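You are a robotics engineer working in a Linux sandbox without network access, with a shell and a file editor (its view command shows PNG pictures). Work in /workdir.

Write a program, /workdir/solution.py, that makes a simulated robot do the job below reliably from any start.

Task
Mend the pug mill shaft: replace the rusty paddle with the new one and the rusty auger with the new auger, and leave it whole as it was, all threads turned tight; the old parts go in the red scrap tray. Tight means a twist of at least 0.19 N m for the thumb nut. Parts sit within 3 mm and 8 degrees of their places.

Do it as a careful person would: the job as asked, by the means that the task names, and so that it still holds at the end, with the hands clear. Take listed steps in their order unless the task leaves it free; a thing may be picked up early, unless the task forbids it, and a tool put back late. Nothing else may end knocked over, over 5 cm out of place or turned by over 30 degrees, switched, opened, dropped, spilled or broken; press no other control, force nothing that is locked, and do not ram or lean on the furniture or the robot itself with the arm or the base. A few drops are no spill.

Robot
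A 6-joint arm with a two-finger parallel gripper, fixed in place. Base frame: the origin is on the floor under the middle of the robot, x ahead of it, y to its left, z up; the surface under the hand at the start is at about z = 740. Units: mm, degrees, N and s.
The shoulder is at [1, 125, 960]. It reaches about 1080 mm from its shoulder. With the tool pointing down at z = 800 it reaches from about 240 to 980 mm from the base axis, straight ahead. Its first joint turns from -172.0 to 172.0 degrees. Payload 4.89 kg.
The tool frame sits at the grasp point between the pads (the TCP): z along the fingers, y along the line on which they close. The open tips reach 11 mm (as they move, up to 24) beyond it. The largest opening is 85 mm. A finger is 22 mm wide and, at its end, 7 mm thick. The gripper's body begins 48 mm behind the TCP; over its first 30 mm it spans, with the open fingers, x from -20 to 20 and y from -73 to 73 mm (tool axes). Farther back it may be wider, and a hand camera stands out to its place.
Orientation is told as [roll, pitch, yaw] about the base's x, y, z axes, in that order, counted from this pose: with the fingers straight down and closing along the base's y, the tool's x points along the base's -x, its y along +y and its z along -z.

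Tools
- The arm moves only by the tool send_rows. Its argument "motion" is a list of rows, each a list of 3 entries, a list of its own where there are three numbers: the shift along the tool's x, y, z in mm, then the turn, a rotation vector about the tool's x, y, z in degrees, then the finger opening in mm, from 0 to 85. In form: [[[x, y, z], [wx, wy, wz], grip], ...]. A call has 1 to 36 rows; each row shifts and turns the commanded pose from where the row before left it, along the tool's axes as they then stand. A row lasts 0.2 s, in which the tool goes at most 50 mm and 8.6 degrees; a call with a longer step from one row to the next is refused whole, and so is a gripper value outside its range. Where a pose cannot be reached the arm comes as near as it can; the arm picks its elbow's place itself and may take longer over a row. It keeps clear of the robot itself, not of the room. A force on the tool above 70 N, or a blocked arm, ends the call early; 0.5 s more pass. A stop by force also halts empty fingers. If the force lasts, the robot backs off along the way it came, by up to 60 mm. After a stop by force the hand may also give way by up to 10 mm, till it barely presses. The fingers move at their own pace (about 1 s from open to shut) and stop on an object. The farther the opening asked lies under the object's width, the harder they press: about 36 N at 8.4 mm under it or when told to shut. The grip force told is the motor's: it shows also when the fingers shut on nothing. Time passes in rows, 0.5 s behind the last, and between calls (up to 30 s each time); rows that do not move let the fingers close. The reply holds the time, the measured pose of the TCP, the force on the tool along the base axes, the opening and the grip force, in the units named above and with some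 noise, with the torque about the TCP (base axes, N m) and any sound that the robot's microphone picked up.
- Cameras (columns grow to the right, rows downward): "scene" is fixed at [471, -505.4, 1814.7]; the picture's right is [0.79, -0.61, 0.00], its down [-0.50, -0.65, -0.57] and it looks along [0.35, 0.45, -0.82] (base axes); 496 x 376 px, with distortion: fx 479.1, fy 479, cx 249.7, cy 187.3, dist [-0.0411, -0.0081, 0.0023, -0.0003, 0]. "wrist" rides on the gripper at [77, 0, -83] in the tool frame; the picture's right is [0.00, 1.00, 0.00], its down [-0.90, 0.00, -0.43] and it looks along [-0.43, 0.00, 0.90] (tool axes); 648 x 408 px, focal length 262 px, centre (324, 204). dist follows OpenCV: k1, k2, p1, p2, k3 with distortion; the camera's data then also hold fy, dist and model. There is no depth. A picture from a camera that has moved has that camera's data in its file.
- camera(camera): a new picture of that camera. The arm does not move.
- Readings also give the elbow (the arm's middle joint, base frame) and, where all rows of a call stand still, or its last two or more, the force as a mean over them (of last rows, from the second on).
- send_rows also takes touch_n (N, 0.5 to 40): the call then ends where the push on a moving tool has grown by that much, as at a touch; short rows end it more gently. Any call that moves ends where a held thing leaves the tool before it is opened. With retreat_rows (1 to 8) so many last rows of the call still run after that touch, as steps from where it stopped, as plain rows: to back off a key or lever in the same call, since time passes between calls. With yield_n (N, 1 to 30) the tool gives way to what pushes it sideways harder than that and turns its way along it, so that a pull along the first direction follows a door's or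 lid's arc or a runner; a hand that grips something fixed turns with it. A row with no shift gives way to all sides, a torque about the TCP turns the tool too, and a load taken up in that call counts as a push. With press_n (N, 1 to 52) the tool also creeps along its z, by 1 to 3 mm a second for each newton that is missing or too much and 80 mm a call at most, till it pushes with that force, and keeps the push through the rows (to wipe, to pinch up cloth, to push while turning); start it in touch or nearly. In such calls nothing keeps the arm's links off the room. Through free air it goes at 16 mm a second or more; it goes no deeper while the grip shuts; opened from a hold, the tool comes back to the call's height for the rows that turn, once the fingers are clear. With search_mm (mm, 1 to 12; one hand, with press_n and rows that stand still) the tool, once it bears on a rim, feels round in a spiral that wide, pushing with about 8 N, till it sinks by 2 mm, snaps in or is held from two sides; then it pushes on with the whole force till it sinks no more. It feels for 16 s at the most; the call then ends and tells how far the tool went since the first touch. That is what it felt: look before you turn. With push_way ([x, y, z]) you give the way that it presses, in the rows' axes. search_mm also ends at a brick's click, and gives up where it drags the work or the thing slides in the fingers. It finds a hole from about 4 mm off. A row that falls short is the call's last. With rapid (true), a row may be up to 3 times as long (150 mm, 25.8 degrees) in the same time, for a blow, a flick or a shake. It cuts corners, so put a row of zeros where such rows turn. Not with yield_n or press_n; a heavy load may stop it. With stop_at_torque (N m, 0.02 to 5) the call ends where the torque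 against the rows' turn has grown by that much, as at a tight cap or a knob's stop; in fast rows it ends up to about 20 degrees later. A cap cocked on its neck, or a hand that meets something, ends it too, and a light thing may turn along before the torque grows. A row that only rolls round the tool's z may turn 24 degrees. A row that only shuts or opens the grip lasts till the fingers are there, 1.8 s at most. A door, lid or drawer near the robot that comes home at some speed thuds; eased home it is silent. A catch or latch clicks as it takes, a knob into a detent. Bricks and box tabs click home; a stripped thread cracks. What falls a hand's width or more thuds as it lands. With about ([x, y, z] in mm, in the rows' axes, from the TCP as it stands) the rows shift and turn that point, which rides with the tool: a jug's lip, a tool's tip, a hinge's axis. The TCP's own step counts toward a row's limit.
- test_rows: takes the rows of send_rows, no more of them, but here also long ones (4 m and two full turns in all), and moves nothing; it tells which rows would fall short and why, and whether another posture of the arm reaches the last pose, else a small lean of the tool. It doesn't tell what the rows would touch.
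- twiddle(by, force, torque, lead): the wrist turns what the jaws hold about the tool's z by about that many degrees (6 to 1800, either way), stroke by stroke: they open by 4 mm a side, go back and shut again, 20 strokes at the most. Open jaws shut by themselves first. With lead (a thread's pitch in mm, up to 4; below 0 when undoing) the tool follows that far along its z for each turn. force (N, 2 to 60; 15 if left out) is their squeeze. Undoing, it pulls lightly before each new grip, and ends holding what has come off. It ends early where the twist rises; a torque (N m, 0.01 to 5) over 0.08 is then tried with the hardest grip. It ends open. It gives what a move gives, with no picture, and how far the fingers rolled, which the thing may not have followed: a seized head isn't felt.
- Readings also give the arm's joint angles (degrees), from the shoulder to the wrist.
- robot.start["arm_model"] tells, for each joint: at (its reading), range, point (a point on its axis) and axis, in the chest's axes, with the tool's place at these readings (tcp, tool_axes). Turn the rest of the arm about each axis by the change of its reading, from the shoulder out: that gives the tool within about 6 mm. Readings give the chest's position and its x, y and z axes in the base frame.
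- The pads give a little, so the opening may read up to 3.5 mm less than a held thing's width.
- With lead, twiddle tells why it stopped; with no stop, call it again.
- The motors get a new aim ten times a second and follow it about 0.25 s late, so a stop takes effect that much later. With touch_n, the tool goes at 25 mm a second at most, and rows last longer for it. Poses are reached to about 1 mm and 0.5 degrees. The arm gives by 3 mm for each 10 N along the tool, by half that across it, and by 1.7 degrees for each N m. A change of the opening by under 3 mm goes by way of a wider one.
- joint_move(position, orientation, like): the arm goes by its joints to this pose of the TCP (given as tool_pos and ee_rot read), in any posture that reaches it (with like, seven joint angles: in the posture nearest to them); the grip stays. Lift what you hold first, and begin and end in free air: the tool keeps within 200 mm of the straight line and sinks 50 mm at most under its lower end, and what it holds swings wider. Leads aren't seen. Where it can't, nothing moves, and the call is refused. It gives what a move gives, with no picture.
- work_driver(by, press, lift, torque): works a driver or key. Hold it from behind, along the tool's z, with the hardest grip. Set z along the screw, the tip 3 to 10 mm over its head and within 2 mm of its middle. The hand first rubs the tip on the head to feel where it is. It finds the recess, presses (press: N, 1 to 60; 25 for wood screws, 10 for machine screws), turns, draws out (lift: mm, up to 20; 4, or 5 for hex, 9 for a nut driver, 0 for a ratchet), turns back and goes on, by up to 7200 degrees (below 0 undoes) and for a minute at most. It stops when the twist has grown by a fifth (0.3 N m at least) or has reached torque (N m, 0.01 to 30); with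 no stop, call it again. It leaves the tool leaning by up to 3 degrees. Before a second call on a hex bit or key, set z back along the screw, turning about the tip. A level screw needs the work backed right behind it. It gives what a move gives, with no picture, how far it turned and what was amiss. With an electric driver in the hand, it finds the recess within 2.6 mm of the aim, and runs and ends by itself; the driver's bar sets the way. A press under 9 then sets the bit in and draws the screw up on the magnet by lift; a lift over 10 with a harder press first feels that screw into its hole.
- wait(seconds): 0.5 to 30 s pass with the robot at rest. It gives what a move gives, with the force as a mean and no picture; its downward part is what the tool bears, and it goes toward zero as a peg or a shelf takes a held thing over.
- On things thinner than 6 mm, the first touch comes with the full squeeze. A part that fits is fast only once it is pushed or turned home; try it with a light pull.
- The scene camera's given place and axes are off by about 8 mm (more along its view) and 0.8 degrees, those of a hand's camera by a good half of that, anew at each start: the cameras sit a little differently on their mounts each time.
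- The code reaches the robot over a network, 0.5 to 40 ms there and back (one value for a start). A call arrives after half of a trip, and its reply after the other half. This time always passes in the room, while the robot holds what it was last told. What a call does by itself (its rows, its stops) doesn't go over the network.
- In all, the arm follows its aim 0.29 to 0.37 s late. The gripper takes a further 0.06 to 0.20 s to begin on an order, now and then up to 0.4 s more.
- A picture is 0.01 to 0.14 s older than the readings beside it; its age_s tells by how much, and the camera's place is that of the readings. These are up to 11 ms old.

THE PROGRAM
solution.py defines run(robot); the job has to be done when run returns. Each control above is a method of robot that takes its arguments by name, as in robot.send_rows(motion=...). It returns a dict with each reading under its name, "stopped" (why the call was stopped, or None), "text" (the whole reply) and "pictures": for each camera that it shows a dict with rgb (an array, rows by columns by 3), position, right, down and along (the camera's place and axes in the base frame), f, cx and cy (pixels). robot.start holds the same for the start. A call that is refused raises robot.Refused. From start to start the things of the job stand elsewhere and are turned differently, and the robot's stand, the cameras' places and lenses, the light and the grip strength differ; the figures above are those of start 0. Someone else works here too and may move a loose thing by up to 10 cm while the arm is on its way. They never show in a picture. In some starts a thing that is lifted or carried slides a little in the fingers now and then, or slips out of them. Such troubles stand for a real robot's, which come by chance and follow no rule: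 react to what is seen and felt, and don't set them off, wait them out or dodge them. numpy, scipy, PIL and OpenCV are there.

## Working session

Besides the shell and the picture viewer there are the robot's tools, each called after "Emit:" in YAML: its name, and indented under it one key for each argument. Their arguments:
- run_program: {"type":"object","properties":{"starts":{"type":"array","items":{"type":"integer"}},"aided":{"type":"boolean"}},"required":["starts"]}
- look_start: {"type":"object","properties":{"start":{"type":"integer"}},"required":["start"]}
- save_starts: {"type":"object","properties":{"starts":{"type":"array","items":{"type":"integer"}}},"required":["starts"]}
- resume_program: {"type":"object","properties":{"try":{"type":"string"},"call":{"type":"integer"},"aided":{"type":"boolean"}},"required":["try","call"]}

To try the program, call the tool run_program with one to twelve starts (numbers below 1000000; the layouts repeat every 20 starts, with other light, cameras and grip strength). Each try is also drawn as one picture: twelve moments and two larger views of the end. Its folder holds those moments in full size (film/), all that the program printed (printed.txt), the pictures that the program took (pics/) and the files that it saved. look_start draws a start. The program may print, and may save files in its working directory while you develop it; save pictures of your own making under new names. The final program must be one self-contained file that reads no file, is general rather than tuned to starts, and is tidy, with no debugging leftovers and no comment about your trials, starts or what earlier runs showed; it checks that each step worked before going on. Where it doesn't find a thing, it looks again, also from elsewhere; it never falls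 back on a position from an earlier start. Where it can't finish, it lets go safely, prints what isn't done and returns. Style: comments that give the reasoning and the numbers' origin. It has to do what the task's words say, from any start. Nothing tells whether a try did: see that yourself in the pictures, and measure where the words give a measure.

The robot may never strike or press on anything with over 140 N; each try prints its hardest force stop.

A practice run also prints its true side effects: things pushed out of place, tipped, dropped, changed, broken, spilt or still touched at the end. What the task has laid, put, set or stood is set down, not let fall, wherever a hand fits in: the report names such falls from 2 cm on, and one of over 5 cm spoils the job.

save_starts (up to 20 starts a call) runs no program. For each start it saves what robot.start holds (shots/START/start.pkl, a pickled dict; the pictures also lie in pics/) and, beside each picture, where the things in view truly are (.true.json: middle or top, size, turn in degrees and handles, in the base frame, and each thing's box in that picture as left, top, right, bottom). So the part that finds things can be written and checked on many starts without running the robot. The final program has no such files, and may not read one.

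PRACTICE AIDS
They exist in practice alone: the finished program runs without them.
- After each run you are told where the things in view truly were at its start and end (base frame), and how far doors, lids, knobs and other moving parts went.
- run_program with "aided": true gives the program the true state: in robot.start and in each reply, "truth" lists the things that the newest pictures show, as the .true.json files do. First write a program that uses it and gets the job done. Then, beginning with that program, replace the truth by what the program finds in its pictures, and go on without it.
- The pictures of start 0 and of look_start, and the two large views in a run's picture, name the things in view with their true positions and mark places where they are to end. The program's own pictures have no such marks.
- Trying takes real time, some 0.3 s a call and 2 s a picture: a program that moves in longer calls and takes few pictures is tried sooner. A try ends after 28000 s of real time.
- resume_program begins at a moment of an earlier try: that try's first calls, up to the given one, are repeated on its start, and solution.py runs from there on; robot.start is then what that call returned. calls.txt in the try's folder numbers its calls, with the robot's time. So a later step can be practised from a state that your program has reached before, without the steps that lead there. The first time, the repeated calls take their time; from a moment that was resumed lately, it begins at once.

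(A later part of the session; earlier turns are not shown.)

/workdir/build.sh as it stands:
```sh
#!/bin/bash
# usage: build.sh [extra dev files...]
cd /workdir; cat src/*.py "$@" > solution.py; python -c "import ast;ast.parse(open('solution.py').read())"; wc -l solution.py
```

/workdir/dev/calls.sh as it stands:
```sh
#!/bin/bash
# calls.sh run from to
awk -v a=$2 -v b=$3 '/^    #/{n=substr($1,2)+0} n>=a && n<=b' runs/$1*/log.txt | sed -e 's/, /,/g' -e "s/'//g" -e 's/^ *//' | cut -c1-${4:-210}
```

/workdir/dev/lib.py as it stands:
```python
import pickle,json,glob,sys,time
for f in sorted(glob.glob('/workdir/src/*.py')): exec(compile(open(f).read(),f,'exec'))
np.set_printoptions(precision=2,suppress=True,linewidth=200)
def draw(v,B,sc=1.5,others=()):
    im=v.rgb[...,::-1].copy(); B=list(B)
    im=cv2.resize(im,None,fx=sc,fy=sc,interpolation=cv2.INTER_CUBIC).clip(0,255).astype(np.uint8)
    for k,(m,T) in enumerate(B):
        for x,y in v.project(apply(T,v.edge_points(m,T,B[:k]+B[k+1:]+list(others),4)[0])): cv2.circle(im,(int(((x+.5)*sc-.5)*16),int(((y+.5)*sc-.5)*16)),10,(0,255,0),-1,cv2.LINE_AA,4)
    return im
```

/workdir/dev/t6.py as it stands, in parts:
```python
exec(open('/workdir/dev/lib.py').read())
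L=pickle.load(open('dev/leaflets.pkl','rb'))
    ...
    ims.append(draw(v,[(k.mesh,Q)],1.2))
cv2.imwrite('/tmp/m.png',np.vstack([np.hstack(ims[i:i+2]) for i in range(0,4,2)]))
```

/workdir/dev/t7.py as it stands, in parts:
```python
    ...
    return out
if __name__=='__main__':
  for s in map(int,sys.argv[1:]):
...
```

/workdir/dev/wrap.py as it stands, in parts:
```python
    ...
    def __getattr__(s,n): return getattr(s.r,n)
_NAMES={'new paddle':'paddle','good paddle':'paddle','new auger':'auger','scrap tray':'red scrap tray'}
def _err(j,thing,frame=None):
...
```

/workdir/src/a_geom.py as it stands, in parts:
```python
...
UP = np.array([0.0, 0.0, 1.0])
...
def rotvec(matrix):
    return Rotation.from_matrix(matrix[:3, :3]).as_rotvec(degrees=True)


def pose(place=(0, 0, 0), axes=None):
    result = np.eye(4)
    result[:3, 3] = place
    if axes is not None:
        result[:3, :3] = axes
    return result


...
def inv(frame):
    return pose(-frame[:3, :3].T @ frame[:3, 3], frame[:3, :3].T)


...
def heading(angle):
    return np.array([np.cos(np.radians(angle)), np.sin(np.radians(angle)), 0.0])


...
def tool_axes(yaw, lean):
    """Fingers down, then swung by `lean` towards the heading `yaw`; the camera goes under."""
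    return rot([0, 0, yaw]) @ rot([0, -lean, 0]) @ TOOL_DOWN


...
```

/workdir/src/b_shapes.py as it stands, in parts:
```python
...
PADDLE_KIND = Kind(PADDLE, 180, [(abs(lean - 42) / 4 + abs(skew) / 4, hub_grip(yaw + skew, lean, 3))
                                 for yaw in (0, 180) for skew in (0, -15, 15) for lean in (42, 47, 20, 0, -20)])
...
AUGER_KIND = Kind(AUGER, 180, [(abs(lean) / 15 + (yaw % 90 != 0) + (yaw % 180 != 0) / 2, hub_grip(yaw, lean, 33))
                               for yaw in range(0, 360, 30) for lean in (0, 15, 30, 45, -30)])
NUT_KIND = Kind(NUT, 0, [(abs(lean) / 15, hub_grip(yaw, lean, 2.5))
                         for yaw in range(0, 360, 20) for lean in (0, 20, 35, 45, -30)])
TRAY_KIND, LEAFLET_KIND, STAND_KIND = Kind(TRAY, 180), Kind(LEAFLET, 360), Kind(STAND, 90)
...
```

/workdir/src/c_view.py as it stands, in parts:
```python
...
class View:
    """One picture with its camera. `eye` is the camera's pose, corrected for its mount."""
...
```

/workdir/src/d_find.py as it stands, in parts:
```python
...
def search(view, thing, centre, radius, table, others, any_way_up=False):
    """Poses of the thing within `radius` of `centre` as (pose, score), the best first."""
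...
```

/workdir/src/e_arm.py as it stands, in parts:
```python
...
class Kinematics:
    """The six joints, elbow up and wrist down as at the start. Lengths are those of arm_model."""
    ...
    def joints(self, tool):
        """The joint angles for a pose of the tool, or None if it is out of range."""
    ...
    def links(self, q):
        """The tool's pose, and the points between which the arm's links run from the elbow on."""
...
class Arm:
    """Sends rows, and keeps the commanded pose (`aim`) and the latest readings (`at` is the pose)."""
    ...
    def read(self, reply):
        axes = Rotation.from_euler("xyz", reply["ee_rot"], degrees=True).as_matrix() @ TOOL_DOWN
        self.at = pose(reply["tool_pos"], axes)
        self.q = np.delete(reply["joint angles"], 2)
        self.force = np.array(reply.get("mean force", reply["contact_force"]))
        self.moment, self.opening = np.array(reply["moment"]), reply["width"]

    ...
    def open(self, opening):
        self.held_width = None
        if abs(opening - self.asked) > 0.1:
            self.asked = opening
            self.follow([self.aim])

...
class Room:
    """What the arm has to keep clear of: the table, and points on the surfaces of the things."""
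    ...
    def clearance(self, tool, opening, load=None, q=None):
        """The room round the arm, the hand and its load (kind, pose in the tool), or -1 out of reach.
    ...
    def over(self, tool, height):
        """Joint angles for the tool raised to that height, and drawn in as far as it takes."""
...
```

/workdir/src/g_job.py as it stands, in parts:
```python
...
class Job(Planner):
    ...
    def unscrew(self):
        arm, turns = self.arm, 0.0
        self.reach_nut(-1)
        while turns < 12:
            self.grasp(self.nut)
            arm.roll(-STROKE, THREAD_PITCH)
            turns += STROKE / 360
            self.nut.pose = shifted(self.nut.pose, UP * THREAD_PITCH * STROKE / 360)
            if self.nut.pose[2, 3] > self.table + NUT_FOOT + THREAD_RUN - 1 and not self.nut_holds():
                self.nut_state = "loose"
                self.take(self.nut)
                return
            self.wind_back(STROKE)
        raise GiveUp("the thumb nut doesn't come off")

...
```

```bash
cd /workdir && grep -h "out of reach" runs/009_start*/log.txt | cut -c1-420 | head -5; dev/calls.sh 009_start0 110 126 170; cat > dev/show.py <<'EOF'
exec(open('/workdir/dev/lib.py').read())
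KIND={'shaft':STAND_KIND,'leaflet':LEAFLET_KIND,'scrap tray':TRAY_KIND,'thumb nut':NUT_KIND}
def kind(n): return KIND.get(n,PADDLE_KIND if 'paddle' in n else AUGER_KIND)
def load(f):
    d=pickle.load(open(f if f.endswith('pkl') else glob.glob(f"runs/{f.split('/')[0]}/v{int(f.split('/')[1]):03d}.pkl")[0],'rb'))
    v=View(d,d['tool'],d['width'],d['mount'],d['grey']) if d['tool'] is not None else View(d); v.d=d; return v
if __name__=='__main__':
    cols,sc=int(sys.argv[1]),float(sys.argv[2]); ims=[]
    for f in sys.argv[3:]:
        v=load(f); d=v.d
        B=[(kind(n).mesh,P if k-2!=d['held'] else d['tool']@d['in_hand']) for k,(n,P,lost,fallen) in enumerate(d['things']) if not lost]
        im=draw(v,B,sc); cv2.putText(im,f,(3,12),0,0.4,(0,255,255),1); ims.append(im)
    H=max(i.shape[0] for i in ims);W=max(i.shape[1] for i in ims)
    M=np.zeros((H*((len(ims)+cols-1)//cols),W*cols,3),np.uint8)
    for k,i in enumerate(ims): M[k//cols*H:k//cols*H+i.shape[0],k%cols*W:k%cols*W+i.shape[1]]=i
    cv2.imwrite('/tmp/m.png',M)
EOF
ls runs/009_start0/v1* runs/009_start2/v0* runs/009_start4/v0* runs/009_start7/v[12]* | tr '\n' ' '
```

```text
    #85 t188.7 rows20  [-15.1, -661.7, 1008.1] [-1.0, -42.0, -90.7] F [0.3, 0.6, -2.9] M [0.02, 0.02, 0.01] w 35.9 45.0 q6 -17.1  ["out of reach, approached as far as the arm can: row 14 (row 14: the arm would meet the robot's body; short by 27.0 mm and 0.0 degrees)"]
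    #88 t190.5 rows9 {'touch_n': 5} [-15.1, -661.7, 1008.4] [-1.0, -42.0, -90.7] F [0.8, -0.6, -2.9] M [0.04, -0.02, 0.0] w 35.9 45.0 q6 -17.1  ["out of reach, approached as far as the arm can: row 1 (row 1: the arm would meet the robot's body; short by 5.0 mm and 0.0 degrees)"]
#110 t250.6 rows14 {touch_n: 8} [676.9,-95.1,765.4] [0.5,-42.0,-29.2] F [0.3,0.1,0.4] M [0.01,0.0,-0.01] w 52.0 0.0 q6 7.9  
#111 t251.4 rows1  [674.8,-96.0,768.7] [-0.2,-42.0,-28.2] F [0.0,-0.8,0.0] M [0.01,0.01,-0.01] w 52.0 0.0 q6 7.1  
#112 t252.3 rows1  [675.7,-95.2,767.7] [-0.2,-42.0,-28.2] F [-0.4,0.0,0.1] M [0.0,0.01,-0.01] w 52.0 0.0 q6 7.2  
-> reach cpu 0.1 new paddle: [682.9 -99.4 754.7] yaw 151.4 tilt 0.0  ERR [-0.1 -0.4  0.7] yaw -0.6 truetilt 0 lean 42
#113 t253.8 rows1  [675.7,-95.1,767.8] [-0.1,-42.0,-28.3] F [0.04,0.44,-0.01] M [0.02,0.02,-0.03] w 36.0 36.5 q6 7.2  
[254s #113] lift
#114 t256.4 rows10 {touch_n: 20} [676.2,-95.2,812.9] [-0.2,-41.9,-28.3] F [-0.8,0.4,-2.3] M [0.02,0.01,0.0] w 36.0 35.3 q6 7.3  
[256s #114] choose new paddle  seat_goals
-> choose cpu 0.0 grip lean 42 goal [799.6  99.7 836.4] yaw -90 tilt 0
#115 t263.3 rows30  [799.8,91.5,1006.3] [-0.2,-42.0,90.3] F [0.3,-0.4,-2.7] M [-0.03,-0.02,0.01] w 35.7 35.7 q6 -111.1  
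#116 t264.2 rows1  [799.8,91.4,1006.3] [-0.2,-42.0,90.3] F [0.01,0.02,-2.77] M [-0.01,-0.02,0.01] w 35.7 35.8 q6 -111.1  
#117 picture wrist
-> check_grip slid [ 9.2  0.6 -6.7] [1.1 3.5 2. ] new paddle: [799.5  88.3 992. ] yaw -92.2 tilt 3.5  ERR [ -0.5 -13.7   5. ] yaw 3.8 truetilt 0
[264s #117] slide_home 
#118 t266.8 rows3 {touch_n: 6} [799.3,101.2,999.2] [-1.0,-45.5,92.8] F [1.1,-1.3,-0.5] M [-0.07,-0.01,0.0] w 35.7 35.7 q6 -114.9  
#119 t267.6 rows1  [800.1,101.8,999.3] [-1.0,-45.4,93.3] F [-0.7,0.2,0.4] M [-0.11,0.03,-0.02] w 35.7 35.9 q6 -115.3  
#120 t268.7 rows5 {touch_n: 6} [799.9,102.1,997.7] [-1.0,-45.5,93.3] F [0.4,0.3,-2.6] M [-0.01,0.0,0.01] w 35.7 35.6 q6 -115.3 stopped in row 3: the force on the tool cha
-> slide_home cpu 0.0 False off [  0.3   0.2 132.9]
[269s #120] lift
#121 t270.0 rows3 {touch_n: 20} [800.4,103.5,1010.9] [-1.0,-45.5,93.3] F [0.2,0.0,-2.7] M [-0.02,0.01,-0.01] w 35.7 36.1 q6 -115.2  
[270s #121] choose new paddle  seat_goals
-> choose cpu 0.0 grip lean 46 goal [799.6  99.7 836.4] yaw -90 tilt 0
#122 t270.8 rows1  [800.3,103.4,1010.7] [-1.0,-45.5,93.3] F [0.31,0.14,-2.47] M [-0.05,0.0,-0.02] w 35.7 36.4 q6 -115.2  
#123 picture wrist
-> check_grip slid [-5.4  0.5  9.5] [0.2 3.7 1.8] new paddle: [799.  111.4 994.3] yaw -91.2 tilt 3.8  ERR [-1.  -3.6  1.3] yaw 3.8 truetilt 2
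[271s #123] slide_home 
#124 t273.5 rows3 {touch_n: 6} [801.3,91.2,1001.2] [-2.2,-49.3,95.3] F [-0.2,0.4,-3.0] M [-0.03,-0.05,0.01] w 35.7 36.1 q6 -120.6  
#125 t274.4 rows1  [801.1,91.4,1000.7] [-3.2,-49.2,96.1] F [-0.4,0.6,-3.0] M [-0.03,0.0,-0.02] w 35.7 36.1 q6 -120.7  
#126 t275.2 rows1  [801.2,89.9,1000.2] [-3.0,-49.2,95.9] F [0.0,0.4,-3.3] M [-0.06,0.02,0.01] w 35.7 36.1 q6 -120.9  
runs/009_start0/v105.pkl runs/009_start0/v108.pkl runs/009_start0/v117.pkl runs/009_start0/v123.pkl runs/009_start0/v152.pkl runs/009_start0/v162.pkl runs/009_start0/v171.pkl runs/009_start0/v174.pkl runs/009_start0/v177.pkl runs/009_start0/v185.pkl runs/009_start2/v003.pkl runs/009_start2/v006.pkl runs/009_start2/v009.pkl runs/009_start2/v012.pkl runs/009_start2/v015.pkl runs/009_start2/v058.pkl runs/009_start2/v074.pkl runs/009_start2/v090.pkl runs/009_start4/v003.pkl runs/009_start4/v006.pkl runs/009_start4/v009.pkl runs/009_start4/v012.pkl runs/009_start4/v015.pkl runs/009_start4/v056.pkl runs/009_start4/v069.pkl runs/009_start4/v082.pkl runs/009_start4/v099.pkl runs/009_start7/v103.pkl runs/009_start7/v112.pkl runs/009_start7/v115.pkl runs/009_start7/v125.pkl runs/009_start7/v128.pkl runs/009_start7/v131.pkl runs/009_start7/v134.pkl runs/009_start7/v137.pkl runs/009_start7/v148.pkl runs/009_start7/v165.pkl runs/009_start7/v168.pkl runs/009_start7/v177.pkl runs/009_start7/v199.pkl runs/009_start7/v202.pkl runs/009_start7/v211.pkl runs/009_start7/v230.pkl runs/009_start7/v233.pkl runs/009_start7/v244.pkl runs/009_start7/v247.pkl runs/009_start7/v250.pkl runs/009_start7/v253.pkl runs/009_start7/v256.pkl runs/009_start7/v267.pkl 
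```

View /workdir/runs/009_start8/film.png

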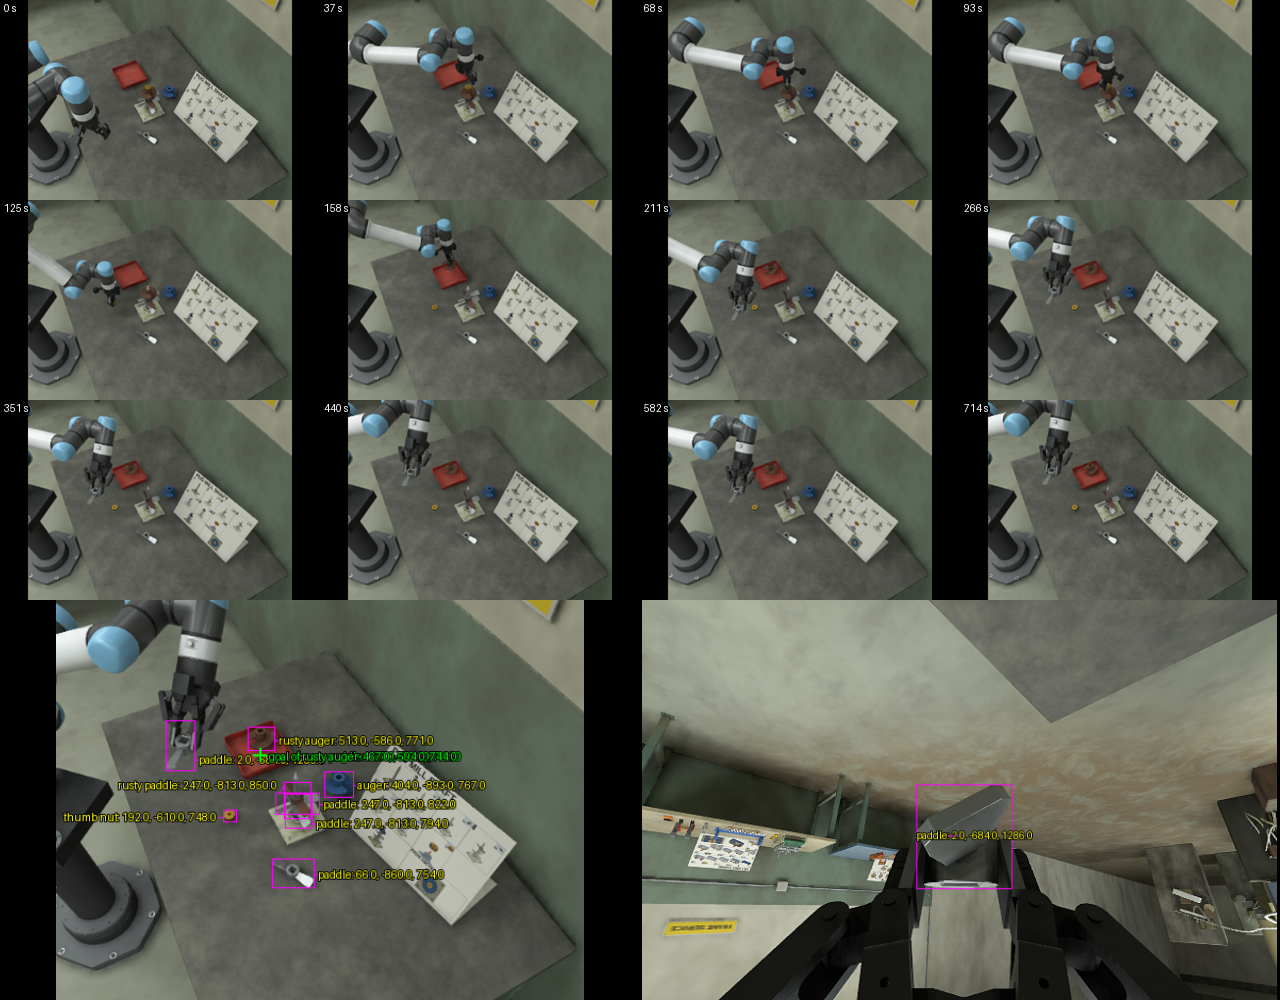

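```bash
cd /workdir && cat > dev/x1.py <<'EOF'

import pickle
def run(robot):
    arm=Arm(robot); K=arm.kinematics; rng=np.random.default_rng(int(abs(robot.start['tool_pos'][0])))
    room=Room(K,740,[]); out=[]
    print(K.origin, robot.start['arm_model'])
    for n in range(400):
        while True:
            b=rng.uniform(-125,125); r=rng.uniform(380,900); z=rng.choice([765,765,765,850,1000])
            T=pose(r*heading(b)+UP*z,tool_axes(b+rng.uniform(-180,180)*rng.choice([.4,1]),rng.choice([0,0,42,42,20,-30,-65])))
            q=K.joints(T)
            if q is not None and room.clearance(T,40)>0: break
        qm=room.over(T,1200)
        if qm is None: continue
        qs=np.vstack([np.linspace(arm.q,qm,17)[1:],np.linspace(qm,q,21)[1:]])
        P=[K.links(x)[0] for x in qs]
        steps=[inv(a)@b for a,b in zip([arm.aim,*P],P)]
        try: o=robot.test_rows(motion=[[s[:3,3].tolist(),rotvec(s).tolist(),85.0] for s in steps])
        except robot.Refused as e: print(e); continue
        out.append((qs,o['text']))
        if n<3: print(o)
    pickle.dump(out,open('tests.pkl','wb'))
EOF
./build.sh dev/x1.py; python dev/show.py 2 1.2 009_start0/117 009_start0/123 009_start0/162 009_start2/74 009_start4/99 009_start7/125
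```

```text
1609 solution.py
```

Emit:
run_program:
  starts: [0,1,8,11]

```text
start 0: the program ran to its end; ended at 3 s after 400 calls; force stops 0; side effects: none; picture: runs/010_start0/film.png
truly, at the start (base frame, mm): paddle middle [800.0, 100.0, 794.0], turned -90.0 degrees; paddle middle [800.0, 100.0, 822.0], turned 0.0 degrees; paddle middle [683.0, -99.0, 754.0], turned 152.0 degrees; paddle middle [800.0, 100.0, 878.0], turned 0.0 degrees; auger middle [915.0, -47.0, 767.0], turned -73.0 degrees; thumb nut middle [800.0, 100.0, 955.0], turned -90.0 degrees; rusty paddle middle [800.0, 100.0, 850.0], turned -90.0 degrees; rusty auger middle [800.0, 100.0, 919.0], turned -90.0 degrees; red scrap tray top [800.0, 410.0, 744.0], turned -90.0 degrees
truly, at the end (base frame, mm): paddle middle [800.0, 100.0, 794.0], turned -90.0 degrees; paddle middle [800.0, 100.0, 822.0], turned 0.0 degrees; paddle middle [683.0, -99.0, 754.0], turned 152.0 degrees; paddle middle [800.0, 100.0, 878.0], turned 0.0 degrees; auger middle [915.0, -47.0, 767.0], turned -73.0 degrees; thumb nut middle [800.0, 100.0, 955.0], turned -90.0 degrees; rusty paddle middle [800.0, 100.0, 850.0], turned -90.0 degrees; rusty auger middle [800.0, 100.0, 919.0], turned -90.0 degrees; red scrap tray top [800.0, 410.0, 744.0], turned -90.0 degrees
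[ 6.0e+01 -2.0e-01  9.6e+02] {'at': [25.22, -10.83, 0.0, 84.75, 73.92, 90.0, 25.22], 'range': [[-170.0, 170.0], [-95.0, 112.0], [0.0, 0.0], [2.0, 164.0], [-66.0, 273.0], [-170.0, 170.0], [-175.0, 175.0]], 'point': [[60.0, 0.0, 0.0], [1.2, 124.8, 0.0], [1.2, 124.8, 0.0], [-15.2, -27.7, 417.4], [325.5, 132.8, 526.0], [271.4, 247.7, 526.0], [361.9, 290.3, 426.0]], 'axis': [[0.0, 0.0, 1.0], [-0.4261, 0.9047, 0.0], [0.0, 0.0, 0.0], [-0.4261, 0.9047, 0.0], [0.4261, -0.9047, 0.0], [-0.9047, -0.4261, 0.0], [0.0, 0.0, -1.0]], 'slides': [False, False, False, False, False, False, False], 'tcp': [361.9, 290.3, 284.0], 'tool_axes': [[-1.0, 0.0, 0.0], [0.0, 1.0, 0.0], [0.0, 0.0, -1.0]]}
{'stopped': None, 'text': 'every row is in reach', 'every row is in reach': '', 'pictures': {}}
{'stopped': None, 'text': 'every row is in reach', 'every row is in reach': '', 'pictures': {}}
{'stopped': None, 'text': 'every row is in reach', 'every row is in reach': '', 'pictures': {}}

start 1: the program ran to its end; ended at 16 s after 399 calls; force stops 0; side effects: none; picture: runs/010_start1/film.png
truly, at the start (base frame, mm): paddle middle [389.0, 672.0, 794.0], turned -45.0 degrees; paddle middle [389.0, 672.0, 822.0], turned 45.0 degrees; paddle middle [343.0, 537.0, 754.0], turned -45.0 degrees; paddle middle [389.0, 672.0, 878.0], turned 45.0 degrees; auger middle [641.0, 444.0, 767.0], turned -60.0 degrees; thumb nut middle [389.0, 672.0, 955.0], turned -45.0 degrees; rusty paddle middle [389.0, 672.0, 850.0], turned -45.0 degrees; rusty auger middle [389.0, 672.0, 919.0], turned -45.0 degrees; red scrap tray top [170.0, 891.0, 744.0], turned -45.0 degrees
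truly, at the end (base frame, mm): paddle middle [389.0, 672.0, 794.0], turned -45.0 degrees; paddle middle [389.0, 672.0, 822.0], turned 45.0 degrees; paddle middle [343.0, 537.0, 754.0], turned -45.0 degrees; paddle middle [389.0, 672.0, 878.0], turned 45.0 degrees; auger middle [641.0, 444.0, 767.0], turned -60.0 degrees; thumb nut middle [389.0, 672.0, 955.0], turned -45.0 degrees; rusty paddle middle [389.0, 672.0, 850.0], turned -45.0 degrees; rusty auger middle [389.0, 672.0, 919.0], turned -45.0 degrees; red scrap tray top [170.0, 891.0, 744.0], turned -45.0 degrees
[ 5.99e+01 -3.00e-01  9.60e+02] {'at': [56.5, -0.65, 0.0, 88.88, 88.23, 90.0, 56.5], 'range': [[-170.0, 170.0], [-95.0, 112.0], [0.0, 0.0], [2.0, 164.0], [-66.0, 273.0], [-170.0, 170.0], [-175.0, 175.0]], 'point': [[60.0, 0.0, 0.0], [-55.1, 76.2, 0.0], [-55.1, 76.2, 0.0], [51.5, -0.2, 425.0], [267.8, 326.6, 437.1], [161.9, 396.7, 437.1], [217.1, 480.0, 337.1]], 'axis': [[0.0, 0.0, 1.0], [-0.8339, 0.552, 0.0], [0.0, 0.0, 0.0], [-0.8339, 0.552, 0.0], [0.8339, -0.552, 0.0], [-0.552, -0.8339, 0.0], [0.0, 0.0, -1.0]], 'slides': [False, False, False, False, False, False, False], 'tcp': [217.1, 480.0, 195.0], 'tool_axes': [[-1.0, 0.0, 0.0], [0.0, 1.0, 0.0], [0.0, 0.0, -1.0]]}
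{'stopped': None, 'text': 'every row is in reach', 'every row is in reach': '', 'pictures': {}}
{'stopped': None, 'text': 'every row is in reach', 'every row is in reach': '', 'pictures': {}}
{'stopped': None, 'text': "would fall short: row 15, 16, 17, 18, 19, 20, 21, 22, 23, 24, 25, 26, 27, 28, 29, 30, 31, 32, 33, 34, 35, 36 (row 15: the arm would meet the robot's body; short by 165.0 mm and 5.0 degrees; another posture of the arm reaches the last pose)", 'would fall short': "row 15, 16, 17, 18, 19, 20, 21, 22, 23, 24, 25, 26, 27, 28, 29, 30, 31, 32, 33, 34, 35, 36 (row 15: the arm would meet the robot's body; short by 165.0 mm and 5.0 degrees; another posture of the arm reaches the last pose)", 'pictures': {}}

start 8: the program ran to its end; ended at 15 s after 400 calls; force stops 0; side effects: none; picture: runs/010_start8/film.png
truly, at the start (base frame, mm): paddle middle [247.0, -813.0, 794.0], turned -135.0 degrees; paddle middle [247.0, -813.0, 822.0], turned -45.0 degrees; paddle middle [66.0, -860.0, 754.0], turned -106.0 degrees; paddle middle [247.0, -813.0, 878.0], turned -45.0 degrees; auger middle [404.0, -893.0, 767.0], turned -127.0 degrees; thumb nut middle [247.0, -813.0, 955.0], turned -135.0 degrees; rusty paddle middle [247.0, -813.0, 850.0], turned -135.0 degrees; rusty auger middle [247.0, -813.0, 919.0], turned -135.0 degrees; red scrap tray top [467.0, -594.0, 744.0], turned -135.0 degrees
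truly, at the end (base frame, mm): paddle middle [247.0, -813.0, 794.0], turned -135.0 degrees; paddle middle [247.0, -813.0, 822.0], turned -45.0 degrees; paddle middle [66.0, -860.0, 754.0], turned -106.0 degrees; paddle middle [247.0, -813.0, 878.0], turned -45.0 degrees; auger middle [404.0, -893.0, 767.0], turned -127.0 degrees; thumb nut middle [247.0, -813.0, 955.0], turned -135.0 degrees; rusty paddle middle [247.0, -813.0, 850.0], turned -135.0 degrees; rusty auger middle [247.0, -813.0, 919.0], turned -135.0 degrees; red scrap tray top [467.0, -594.0, 744.0], turned -135.0 degrees
[ 6.0e+01 -1.0e-01  9.6e+02] {'at': [-117.85, 48.92, 0.0, 18.0, 66.94, 90.0, -117.85], 'range': [[-170.0, 170.0], [-95.0, 112.0], [0.0, 0.0], [2.0, 164.0], [-66.0, 273.0], [-170.0, 170.0], [-175.0, 175.0]], 'point': [[60.0, 0.0, 0.0], [182.0, -64.5, 0.0], [182.0, -64.5, 0.0], [-83.5, -286.5, 279.3], [-252.0, -605.4, 432.9], [-139.7, -664.7, 432.9], [-186.4, -753.2, 332.9]], 'axis': [[0.0, 0.0, 1.0], [0.8842, -0.4672, 0.0], [0.0, 0.0, 0.0], [0.8842, -0.4672, 0.0], [-0.8842, 0.4672, 0.0], [0.4672, 0.8842, -0.0001], [-0.0001, -0.0001, -1.0]], 'slides': [False, False, False, False, False, False, False], 'tcp': [-186.4, -753.2, 190.9], 'tool_axes': [[-1.0, 0.0, 0.0001], [0.0, 1.0, -0.0001], [-0.0001, -0.0001, -1.0]]}
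{'stopped': None, 'text': 'every row is in reach', 'every row is in reach': '', 'pictures': {}}
{'stopped': None, 'text': "would fall short: row 16, 17, 18, 19, 20, 21, 22 (row 16: the arm would meet the robot's body; short by 133.0 mm and 10.0 degrees; another posture of the arm reaches the last pose)", 'would fall short': "row 16, 17, 18, 19, 20, 21, 22 (row 16: the arm would meet the robot's body; short by 133.0 mm and 10.0 degrees; another posture of the arm reaches the last pose)", 'pictures': {}}
{'stopped': None, 'text': 'every row is in reach', 'every row is in reach': '', 'pictures': {}}

start 11: the program ran to its end; ended at 4 s after 400 calls; force stops 0; side effects: none; picture: runs/010_start11/film.png
truly, at the start (base frame, mm): paddle middle [350.0, -700.0, 794.0], turned -180.0 degrees; paddle middle [350.0, -700.0, 822.0], turned -90.0 degrees; paddle middle [170.0, -525.0, 754.0], turned -162.0 degrees; paddle middle [350.0, -700.0, 878.0], turned -90.0 degrees; auger middle [35.0, -800.0, 767.0], turned 35.0 degrees; thumb nut middle [350.0, -700.0, 955.0], turned -180.0 degrees; rusty paddle middle [350.0, -700.0, 850.0], turned -180.0 degrees; rusty auger middle [350.0, -700.0, 919.0], turned -180.0 degrees; red scrap tray top [660.0, -700.0, 744.0], turned -180.0 degrees
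truly, at the end (base frame, mm): paddle middle [350.0, -700.0, 794.0], turned -180.0 degrees; paddle middle [350.0, -700.0, 822.0], turned -90.0 degrees; paddle middle [170.0, -525.0, 754.0], turned -162.0 degrees; paddle middle [350.0, -700.0, 878.0], turned -90.0 degrees; auger middle [35.0, -800.0, 767.0], turned 35.0 degrees; thumb nut middle [350.0, -700.0, 955.0], turned -180.0 degrees; rusty paddle middle [350.0, -700.0, 850.0], turned -180.0 degrees; rusty auger middle [350.0, -700.0, 919.0], turned -180.0 degrees; red scrap tray top [660.0, -700.0, 744.0], turned -180.0 degrees
[ 60.2   0.  960. ] {'at': [-56.73, -8.16, 0.0, 94.45, 86.28, 90.0, -56.75], 'range': [[-170.0, 170.0], [-95.0, 112.0], [0.0, 0.0], [2.0, 164.0], [-66.0, 273.0], [-170.0, 170.0], [-175.0, 175.0]], 'point': [[60.0, 0.0, 0.0], [175.4, 75.7, 0.0], [175.4, 75.7, 0.0], [32.7, 54.3, 420.7], [247.3, -272.8, 446.1], [353.5, -203.1, 446.1], [408.4, -286.7, 346.1]], 'axis': [[0.0, 0.0, 1.0], [0.8361, 0.5486, 0.0], [0.0, 0.0, 0.0], [0.8361, 0.5486, 0.0], [-0.8361, -0.5486, 0.0], [-0.5486, 0.8361, 0.0], [0.0, 0.0, -1.0]], 'slides': [False, False, False, False, False, False, False], 'tcp': [408.4, -286.7, 204.1], 'tool_axes': [[-1.0, -0.0004, 0.0], [-0.0004, 1.0, 0.0], [0.0, 0.0, -1.0]]}
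{'stopped': None, 'text': 'every row is in reach', 'every row is in reach': '', 'pictures': {}}
{'stopped': None, 'text': 'every row is in reach', 'every row is in reach': '', 'pictures': {}}
{'stopped': None, 'text': 'every row is in reach', 'every row is in reach': '', 'pictures': {}}
```

View /tmp/m.png

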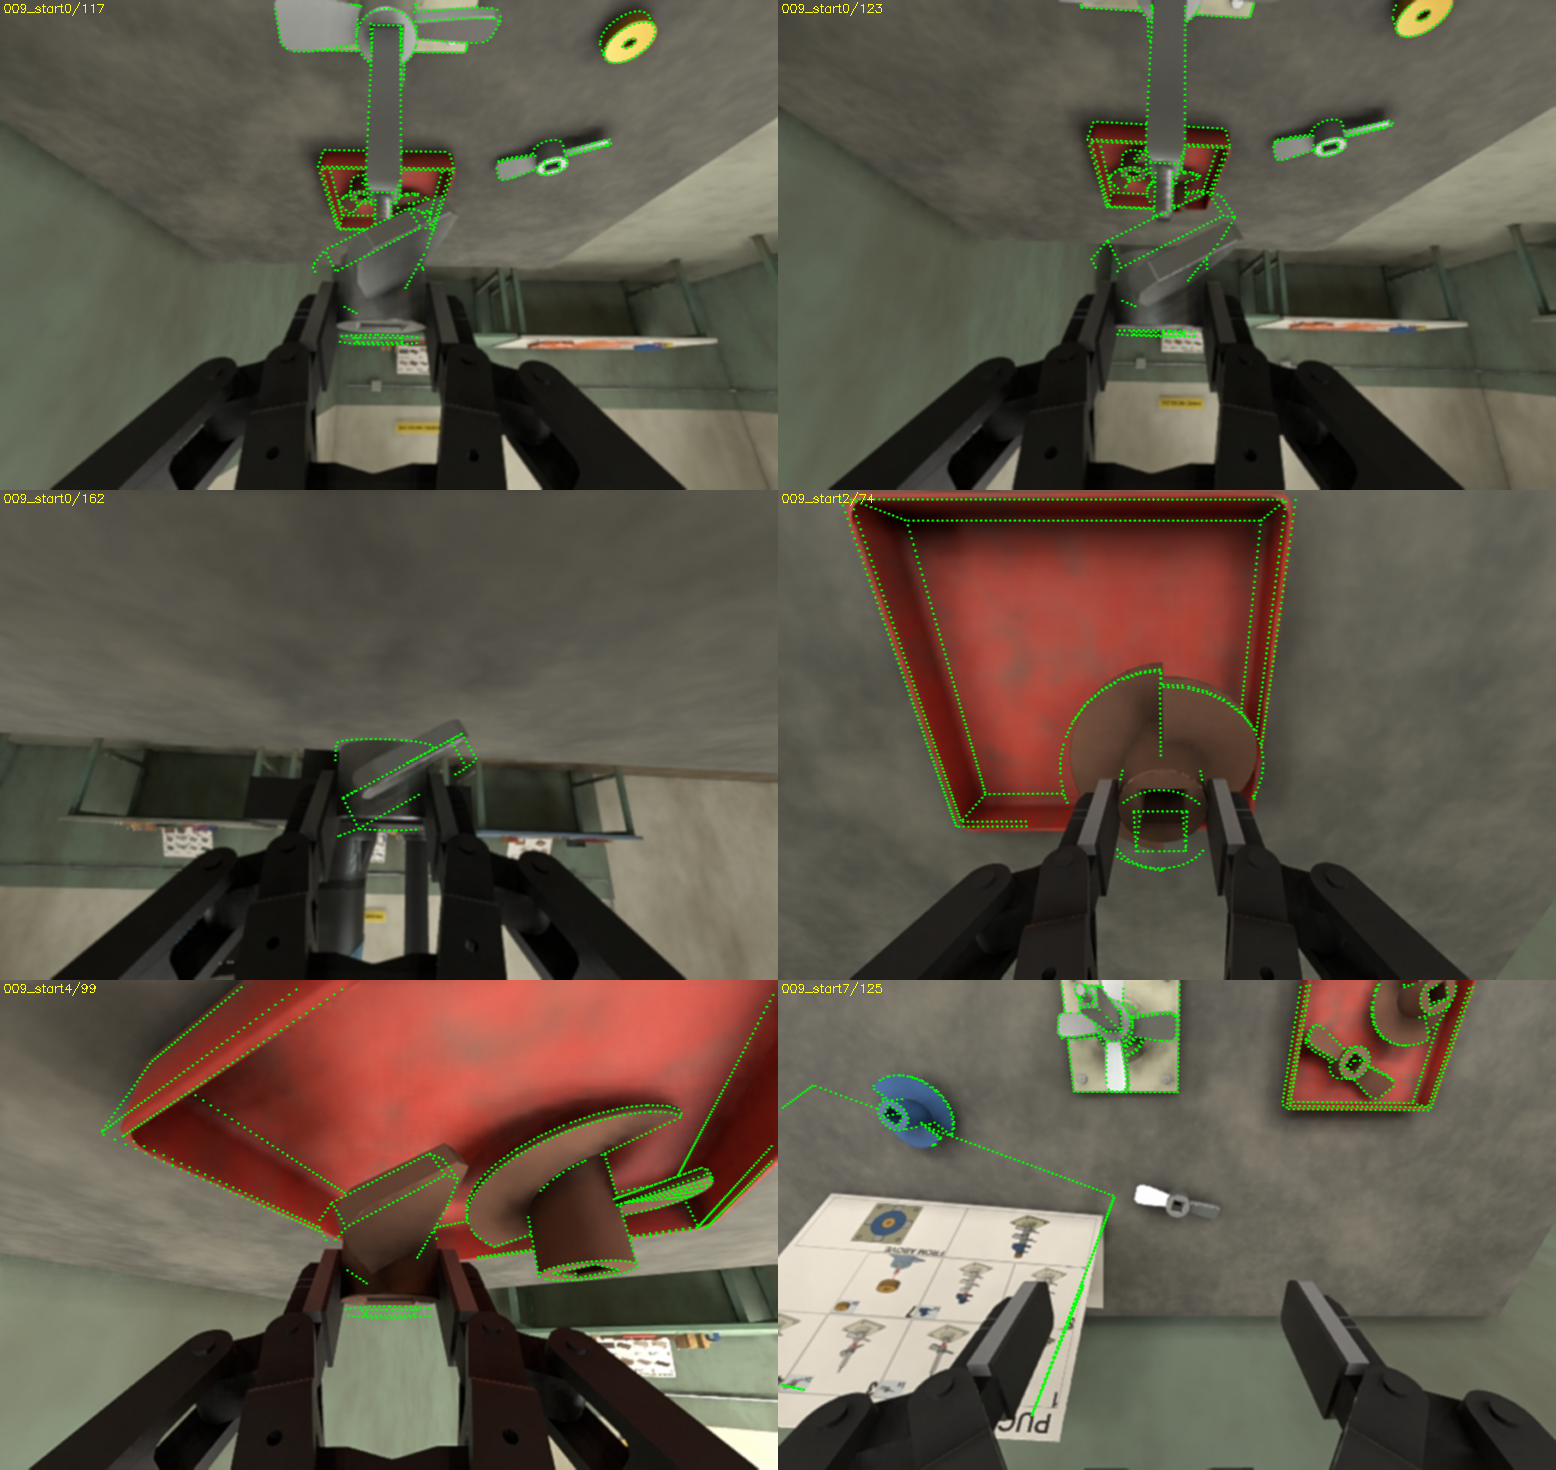

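```bash
cd /workdir && cat > /tmp/d.py <<'EOF'
exec(open('/workdir/dev/lib.py').read())
import re,collections
K=Kinematics(pickle.load(open('shots/0/start.pkl','rb')))
ok=[];bad=[];why=collections.Counter()
for f in glob.glob('runs/010*/tests.pkl'):
    for qs,t in pickle.load(open(f,'rb')):
        m=re.search(r'\(row (\d+): ([^;]*);',t)
        if not m: ok+=list(qs); continue
        k=int(m[1])-1; ok+=list(qs[:k]); why[m[2]]+=1; bad.append((qs[k],m[2],k))
print(why); ok=np.array(ok)
import matplotlib; matplotlib.use('Agg'); import matplotlib.pyplot as plt
EOF
python /tmp/d.py; dev/calls.sh 009_start7 118 131 190;  dev/calls.sh 009_start7 237 250 190
```

```text
Counter({"the arm would meet the robot's body": 255})
#118 t262.6 rows1  [942.6,19.5,768.2] [0.0,-42.1,-77.5] F [-0.4,-0.4,0.4] M [0.01,-0.03,0.01] w 51.9 0.1 q6 77.2  
-> reach cpu 0.1 new paddle: [944.2  11.8 754.4] yaw 87.6 tilt 0.0  ERR [ 0.2 -0.2  0.4] yaw -0.4 truetilt 0 lean 42
#119 t263.9 rows1  [943.2,19.8,768.0] [0.0,-42.0,-76.9] F [0.37,0.1,0.26] M [-0.01,0.05,0.02] w 35.3 30.9 q6 76.5  
[264s #119] lift
#120 t266.4 rows9 {touch_n: 20} [942.9,20.9,811.5] [0.0,-42.0,-77.0] F [-0.2,0.2,-3.9] M [0.02,-0.01,0.02] w 35.3 30.9 q6 76.6  
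[266s #120] choose new paddle  seat_goals
-> choose cpu 0.0 grip lean 42 goal [700.2 -50.4 836.7] yaw 90 tilt 0
#121 t268.9 rows17  [929.3,12.7,971.3] [0.3,-42.1,-77.1] F [-0.4,-1.2,2.2] M [0.09,-0.02,0.02] w 22.2 0.1 q6 75.9 stopped in row 10: the held thing left the tool; the commanded pose is now t
!!! [269s #121] SETBACK it left the fingers
[269s #121] locate new paddle
#122 t270.8 rows1  [929.8,13.4,968.9] [0.1,-42.0,-76.9] F [0.23,-0.15,-0.17] M [-0.01,-0.01,-0.03] w 85.1 0.0 q6 75.9  
[271s #122] overview  
#123 t274.8 rows17  [822.1,4.6,1128.5] [0.1,0.2,0.3] F [0.5,-0.6,-0.7] M [0.01,-0.03,0.03] w 85.1 0.1 q6 -10.1  
#124 t275.7 rows1  [822.1,4.5,1128.5] [0.1,0.2,0.3] F [0.12,0.04,-0.3] M [0.0,0.01,-0.03] w 85.1 0.1 q6 -10.1  
#125 picture wrist
#126 t283.0 rows9  [896.0,21.7,899.5] [-0.1,0.2,1.3] F [0.2,0.2,0.1] M [0.03,-0.03,0.0] w 85.1 0.0 q6 -9.0  
#127 t283.9 rows1  [896.1,21.5,899.6] [-0.1,0.1,1.3] F [-0.08,0.18,-0.04] M [0.0,0.01,0.02] w 85.1 0.0 q6 -9.0  
#128 picture wrist
[284s #128] inspect new paddle 
#129 t290.0 rows11  [840.6,71.7,864.0] [-0.1,-29.6,-28.4] F [0.0,0.2,-0.6] M [-0.01,0.0,0.03] w 85.1 0.1 q6 24.8  
#130 t290.9 rows1  [840.6,71.6,864.0] [-0.1,-29.6,-28.4] F [-0.08,0.0,-0.39] M [0.02,0.01,0.01] w 85.1 0.0 q6 24.8  
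#131 picture wrist
-> locate cpu 11.9 new paddle: [929.9  22.2 754.6] yaw 75.1 tilt 0.6  ERR [-0.1  0.2  0.6] yaw 0.1 truetilt 0
[291s #131] move new paddle shaft_places
[291s #131] locate new paddle
#237 t473.6 rows1  [592.4,-232.9,766.4] [0.1,0.3,-33.0] F [-0.5,-0.1,-0.2] M [0.02,-0.04,0.04] w 52.2 0.2 q6 -4.0  
-> reach cpu 0.1 thumb nut: [ 592.7 -232.6  749.3] yaw 6.7 tilt 0.0  ERR [0.7 0.4 1.3] yaw -0.0 truetilt 0 lean 0
#238 t474.9 rows1  [592.4,-233.0,766.4] [0.2,0.3,-33.0] F [0.01,-0.05,0.09] M [0.01,0.0,0.0] w 35.9 30.8 q6 -4.0  
[475s #238] lift
#239 t477.5 rows10 {touch_n: 20} [592.5,-232.9,811.0] [0.1,0.3,-33.0] F [-0.6,-0.3,-0.9] M [-0.01,-0.02,0.04] w 35.9 30.6 q6 -4.0  
[478s #239] choose thumb nut  seat_goals
-> choose cpu 0.0 grip lean 0 goal [700.2 -50.4 947.2] yaw 30 tilt 0
#240 t481.6 rows17  [690.4,-78.1,1012.9] [0.0,0.2,-13.1] F [-0.1,0.4,-0.2] M [-0.1,0.01,0.0] w 22.1 0.1 q6 -6.2 stopped in row 17: the held thing left the tool; the commanded pose is now the
!!! [482s #240] SETBACK it left the fingers
[482s #240] locate thumb nut
#241 t483.4 rows1  [689.8,-80.3,1013.7] [0.0,0.2,-13.2] F [-0.23,0.14,-0.14] M [0.01,0.04,-0.01] w 84.6 0.0 q6 -6.2  
[483s #241] overview  
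#242 t485.3 rows6  [580.9,-67.1,1131.6] [0.2,0.1,-6.7] F [0.3,0.6,-0.5] M [0.03,-0.02,-0.01] w 84.6 0.0 q6 -15.5  
#243 t486.2 rows1  [581.2,-67.2,1131.4] [0.2,0.2,-6.7] F [0.05,-0.23,-0.22] M [0.02,0.02,-0.01] w 84.6 0.1 q6 -15.5  
#244 picture wrist
#245 t489.6 rows11  [627.2,-200.4,856.9] [0.1,10.1,-17.9] F [0.2,0.0,0.4] M [0.01,0.0,0.02] w 84.6 0.1 q6 -13.3  
#246 t490.4 rows1  [627.1,-200.5,857.1] [0.1,10.1,-17.9] F [0.04,-0.19,0.11] M [0.05,0.03,-0.01] w 84.6 0.1 q6 -13.4  
#247 picture wrist
[490s #247] inspect thumb nut 
#248 t493.2 rows8  [562.6,-179.9,834.4] [0.0,-29.8,-17.7] F [0.1,0.5,0.5] M [-0.01,-0.03,-0.01] w 84.6 0.1 q6 -18.8  
#249 t494.1 rows1  [563.1,-179.9,834.3] [0.1,-29.7,-17.7] F [-0.05,-0.07,-0.13] M [-0.02,0.01,0.03] w 84.6 0.1 q6 -18.8  
#250 picture wrist
-> locate cpu 2.3 thumb nut: [ 622.3 -196.5  748.9] yaw 100.5 tilt 1.0  ERR [ 1.3 -0.5  0.9] yaw 0.0 truetilt 0
[494s #250] move thumb nut shaft_places
[494s #250] locate thumb nutTraceback (most recent call last):
  File "/tmp/d.py", line 11, in <module>
    import matplotlib; matplotlib.use('Agg'); import matplotlib.pyplot as plt
    ^^^^^^^^^^^^^^^^^
ModuleNotFoundError: No module named 'matplotlib'
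```

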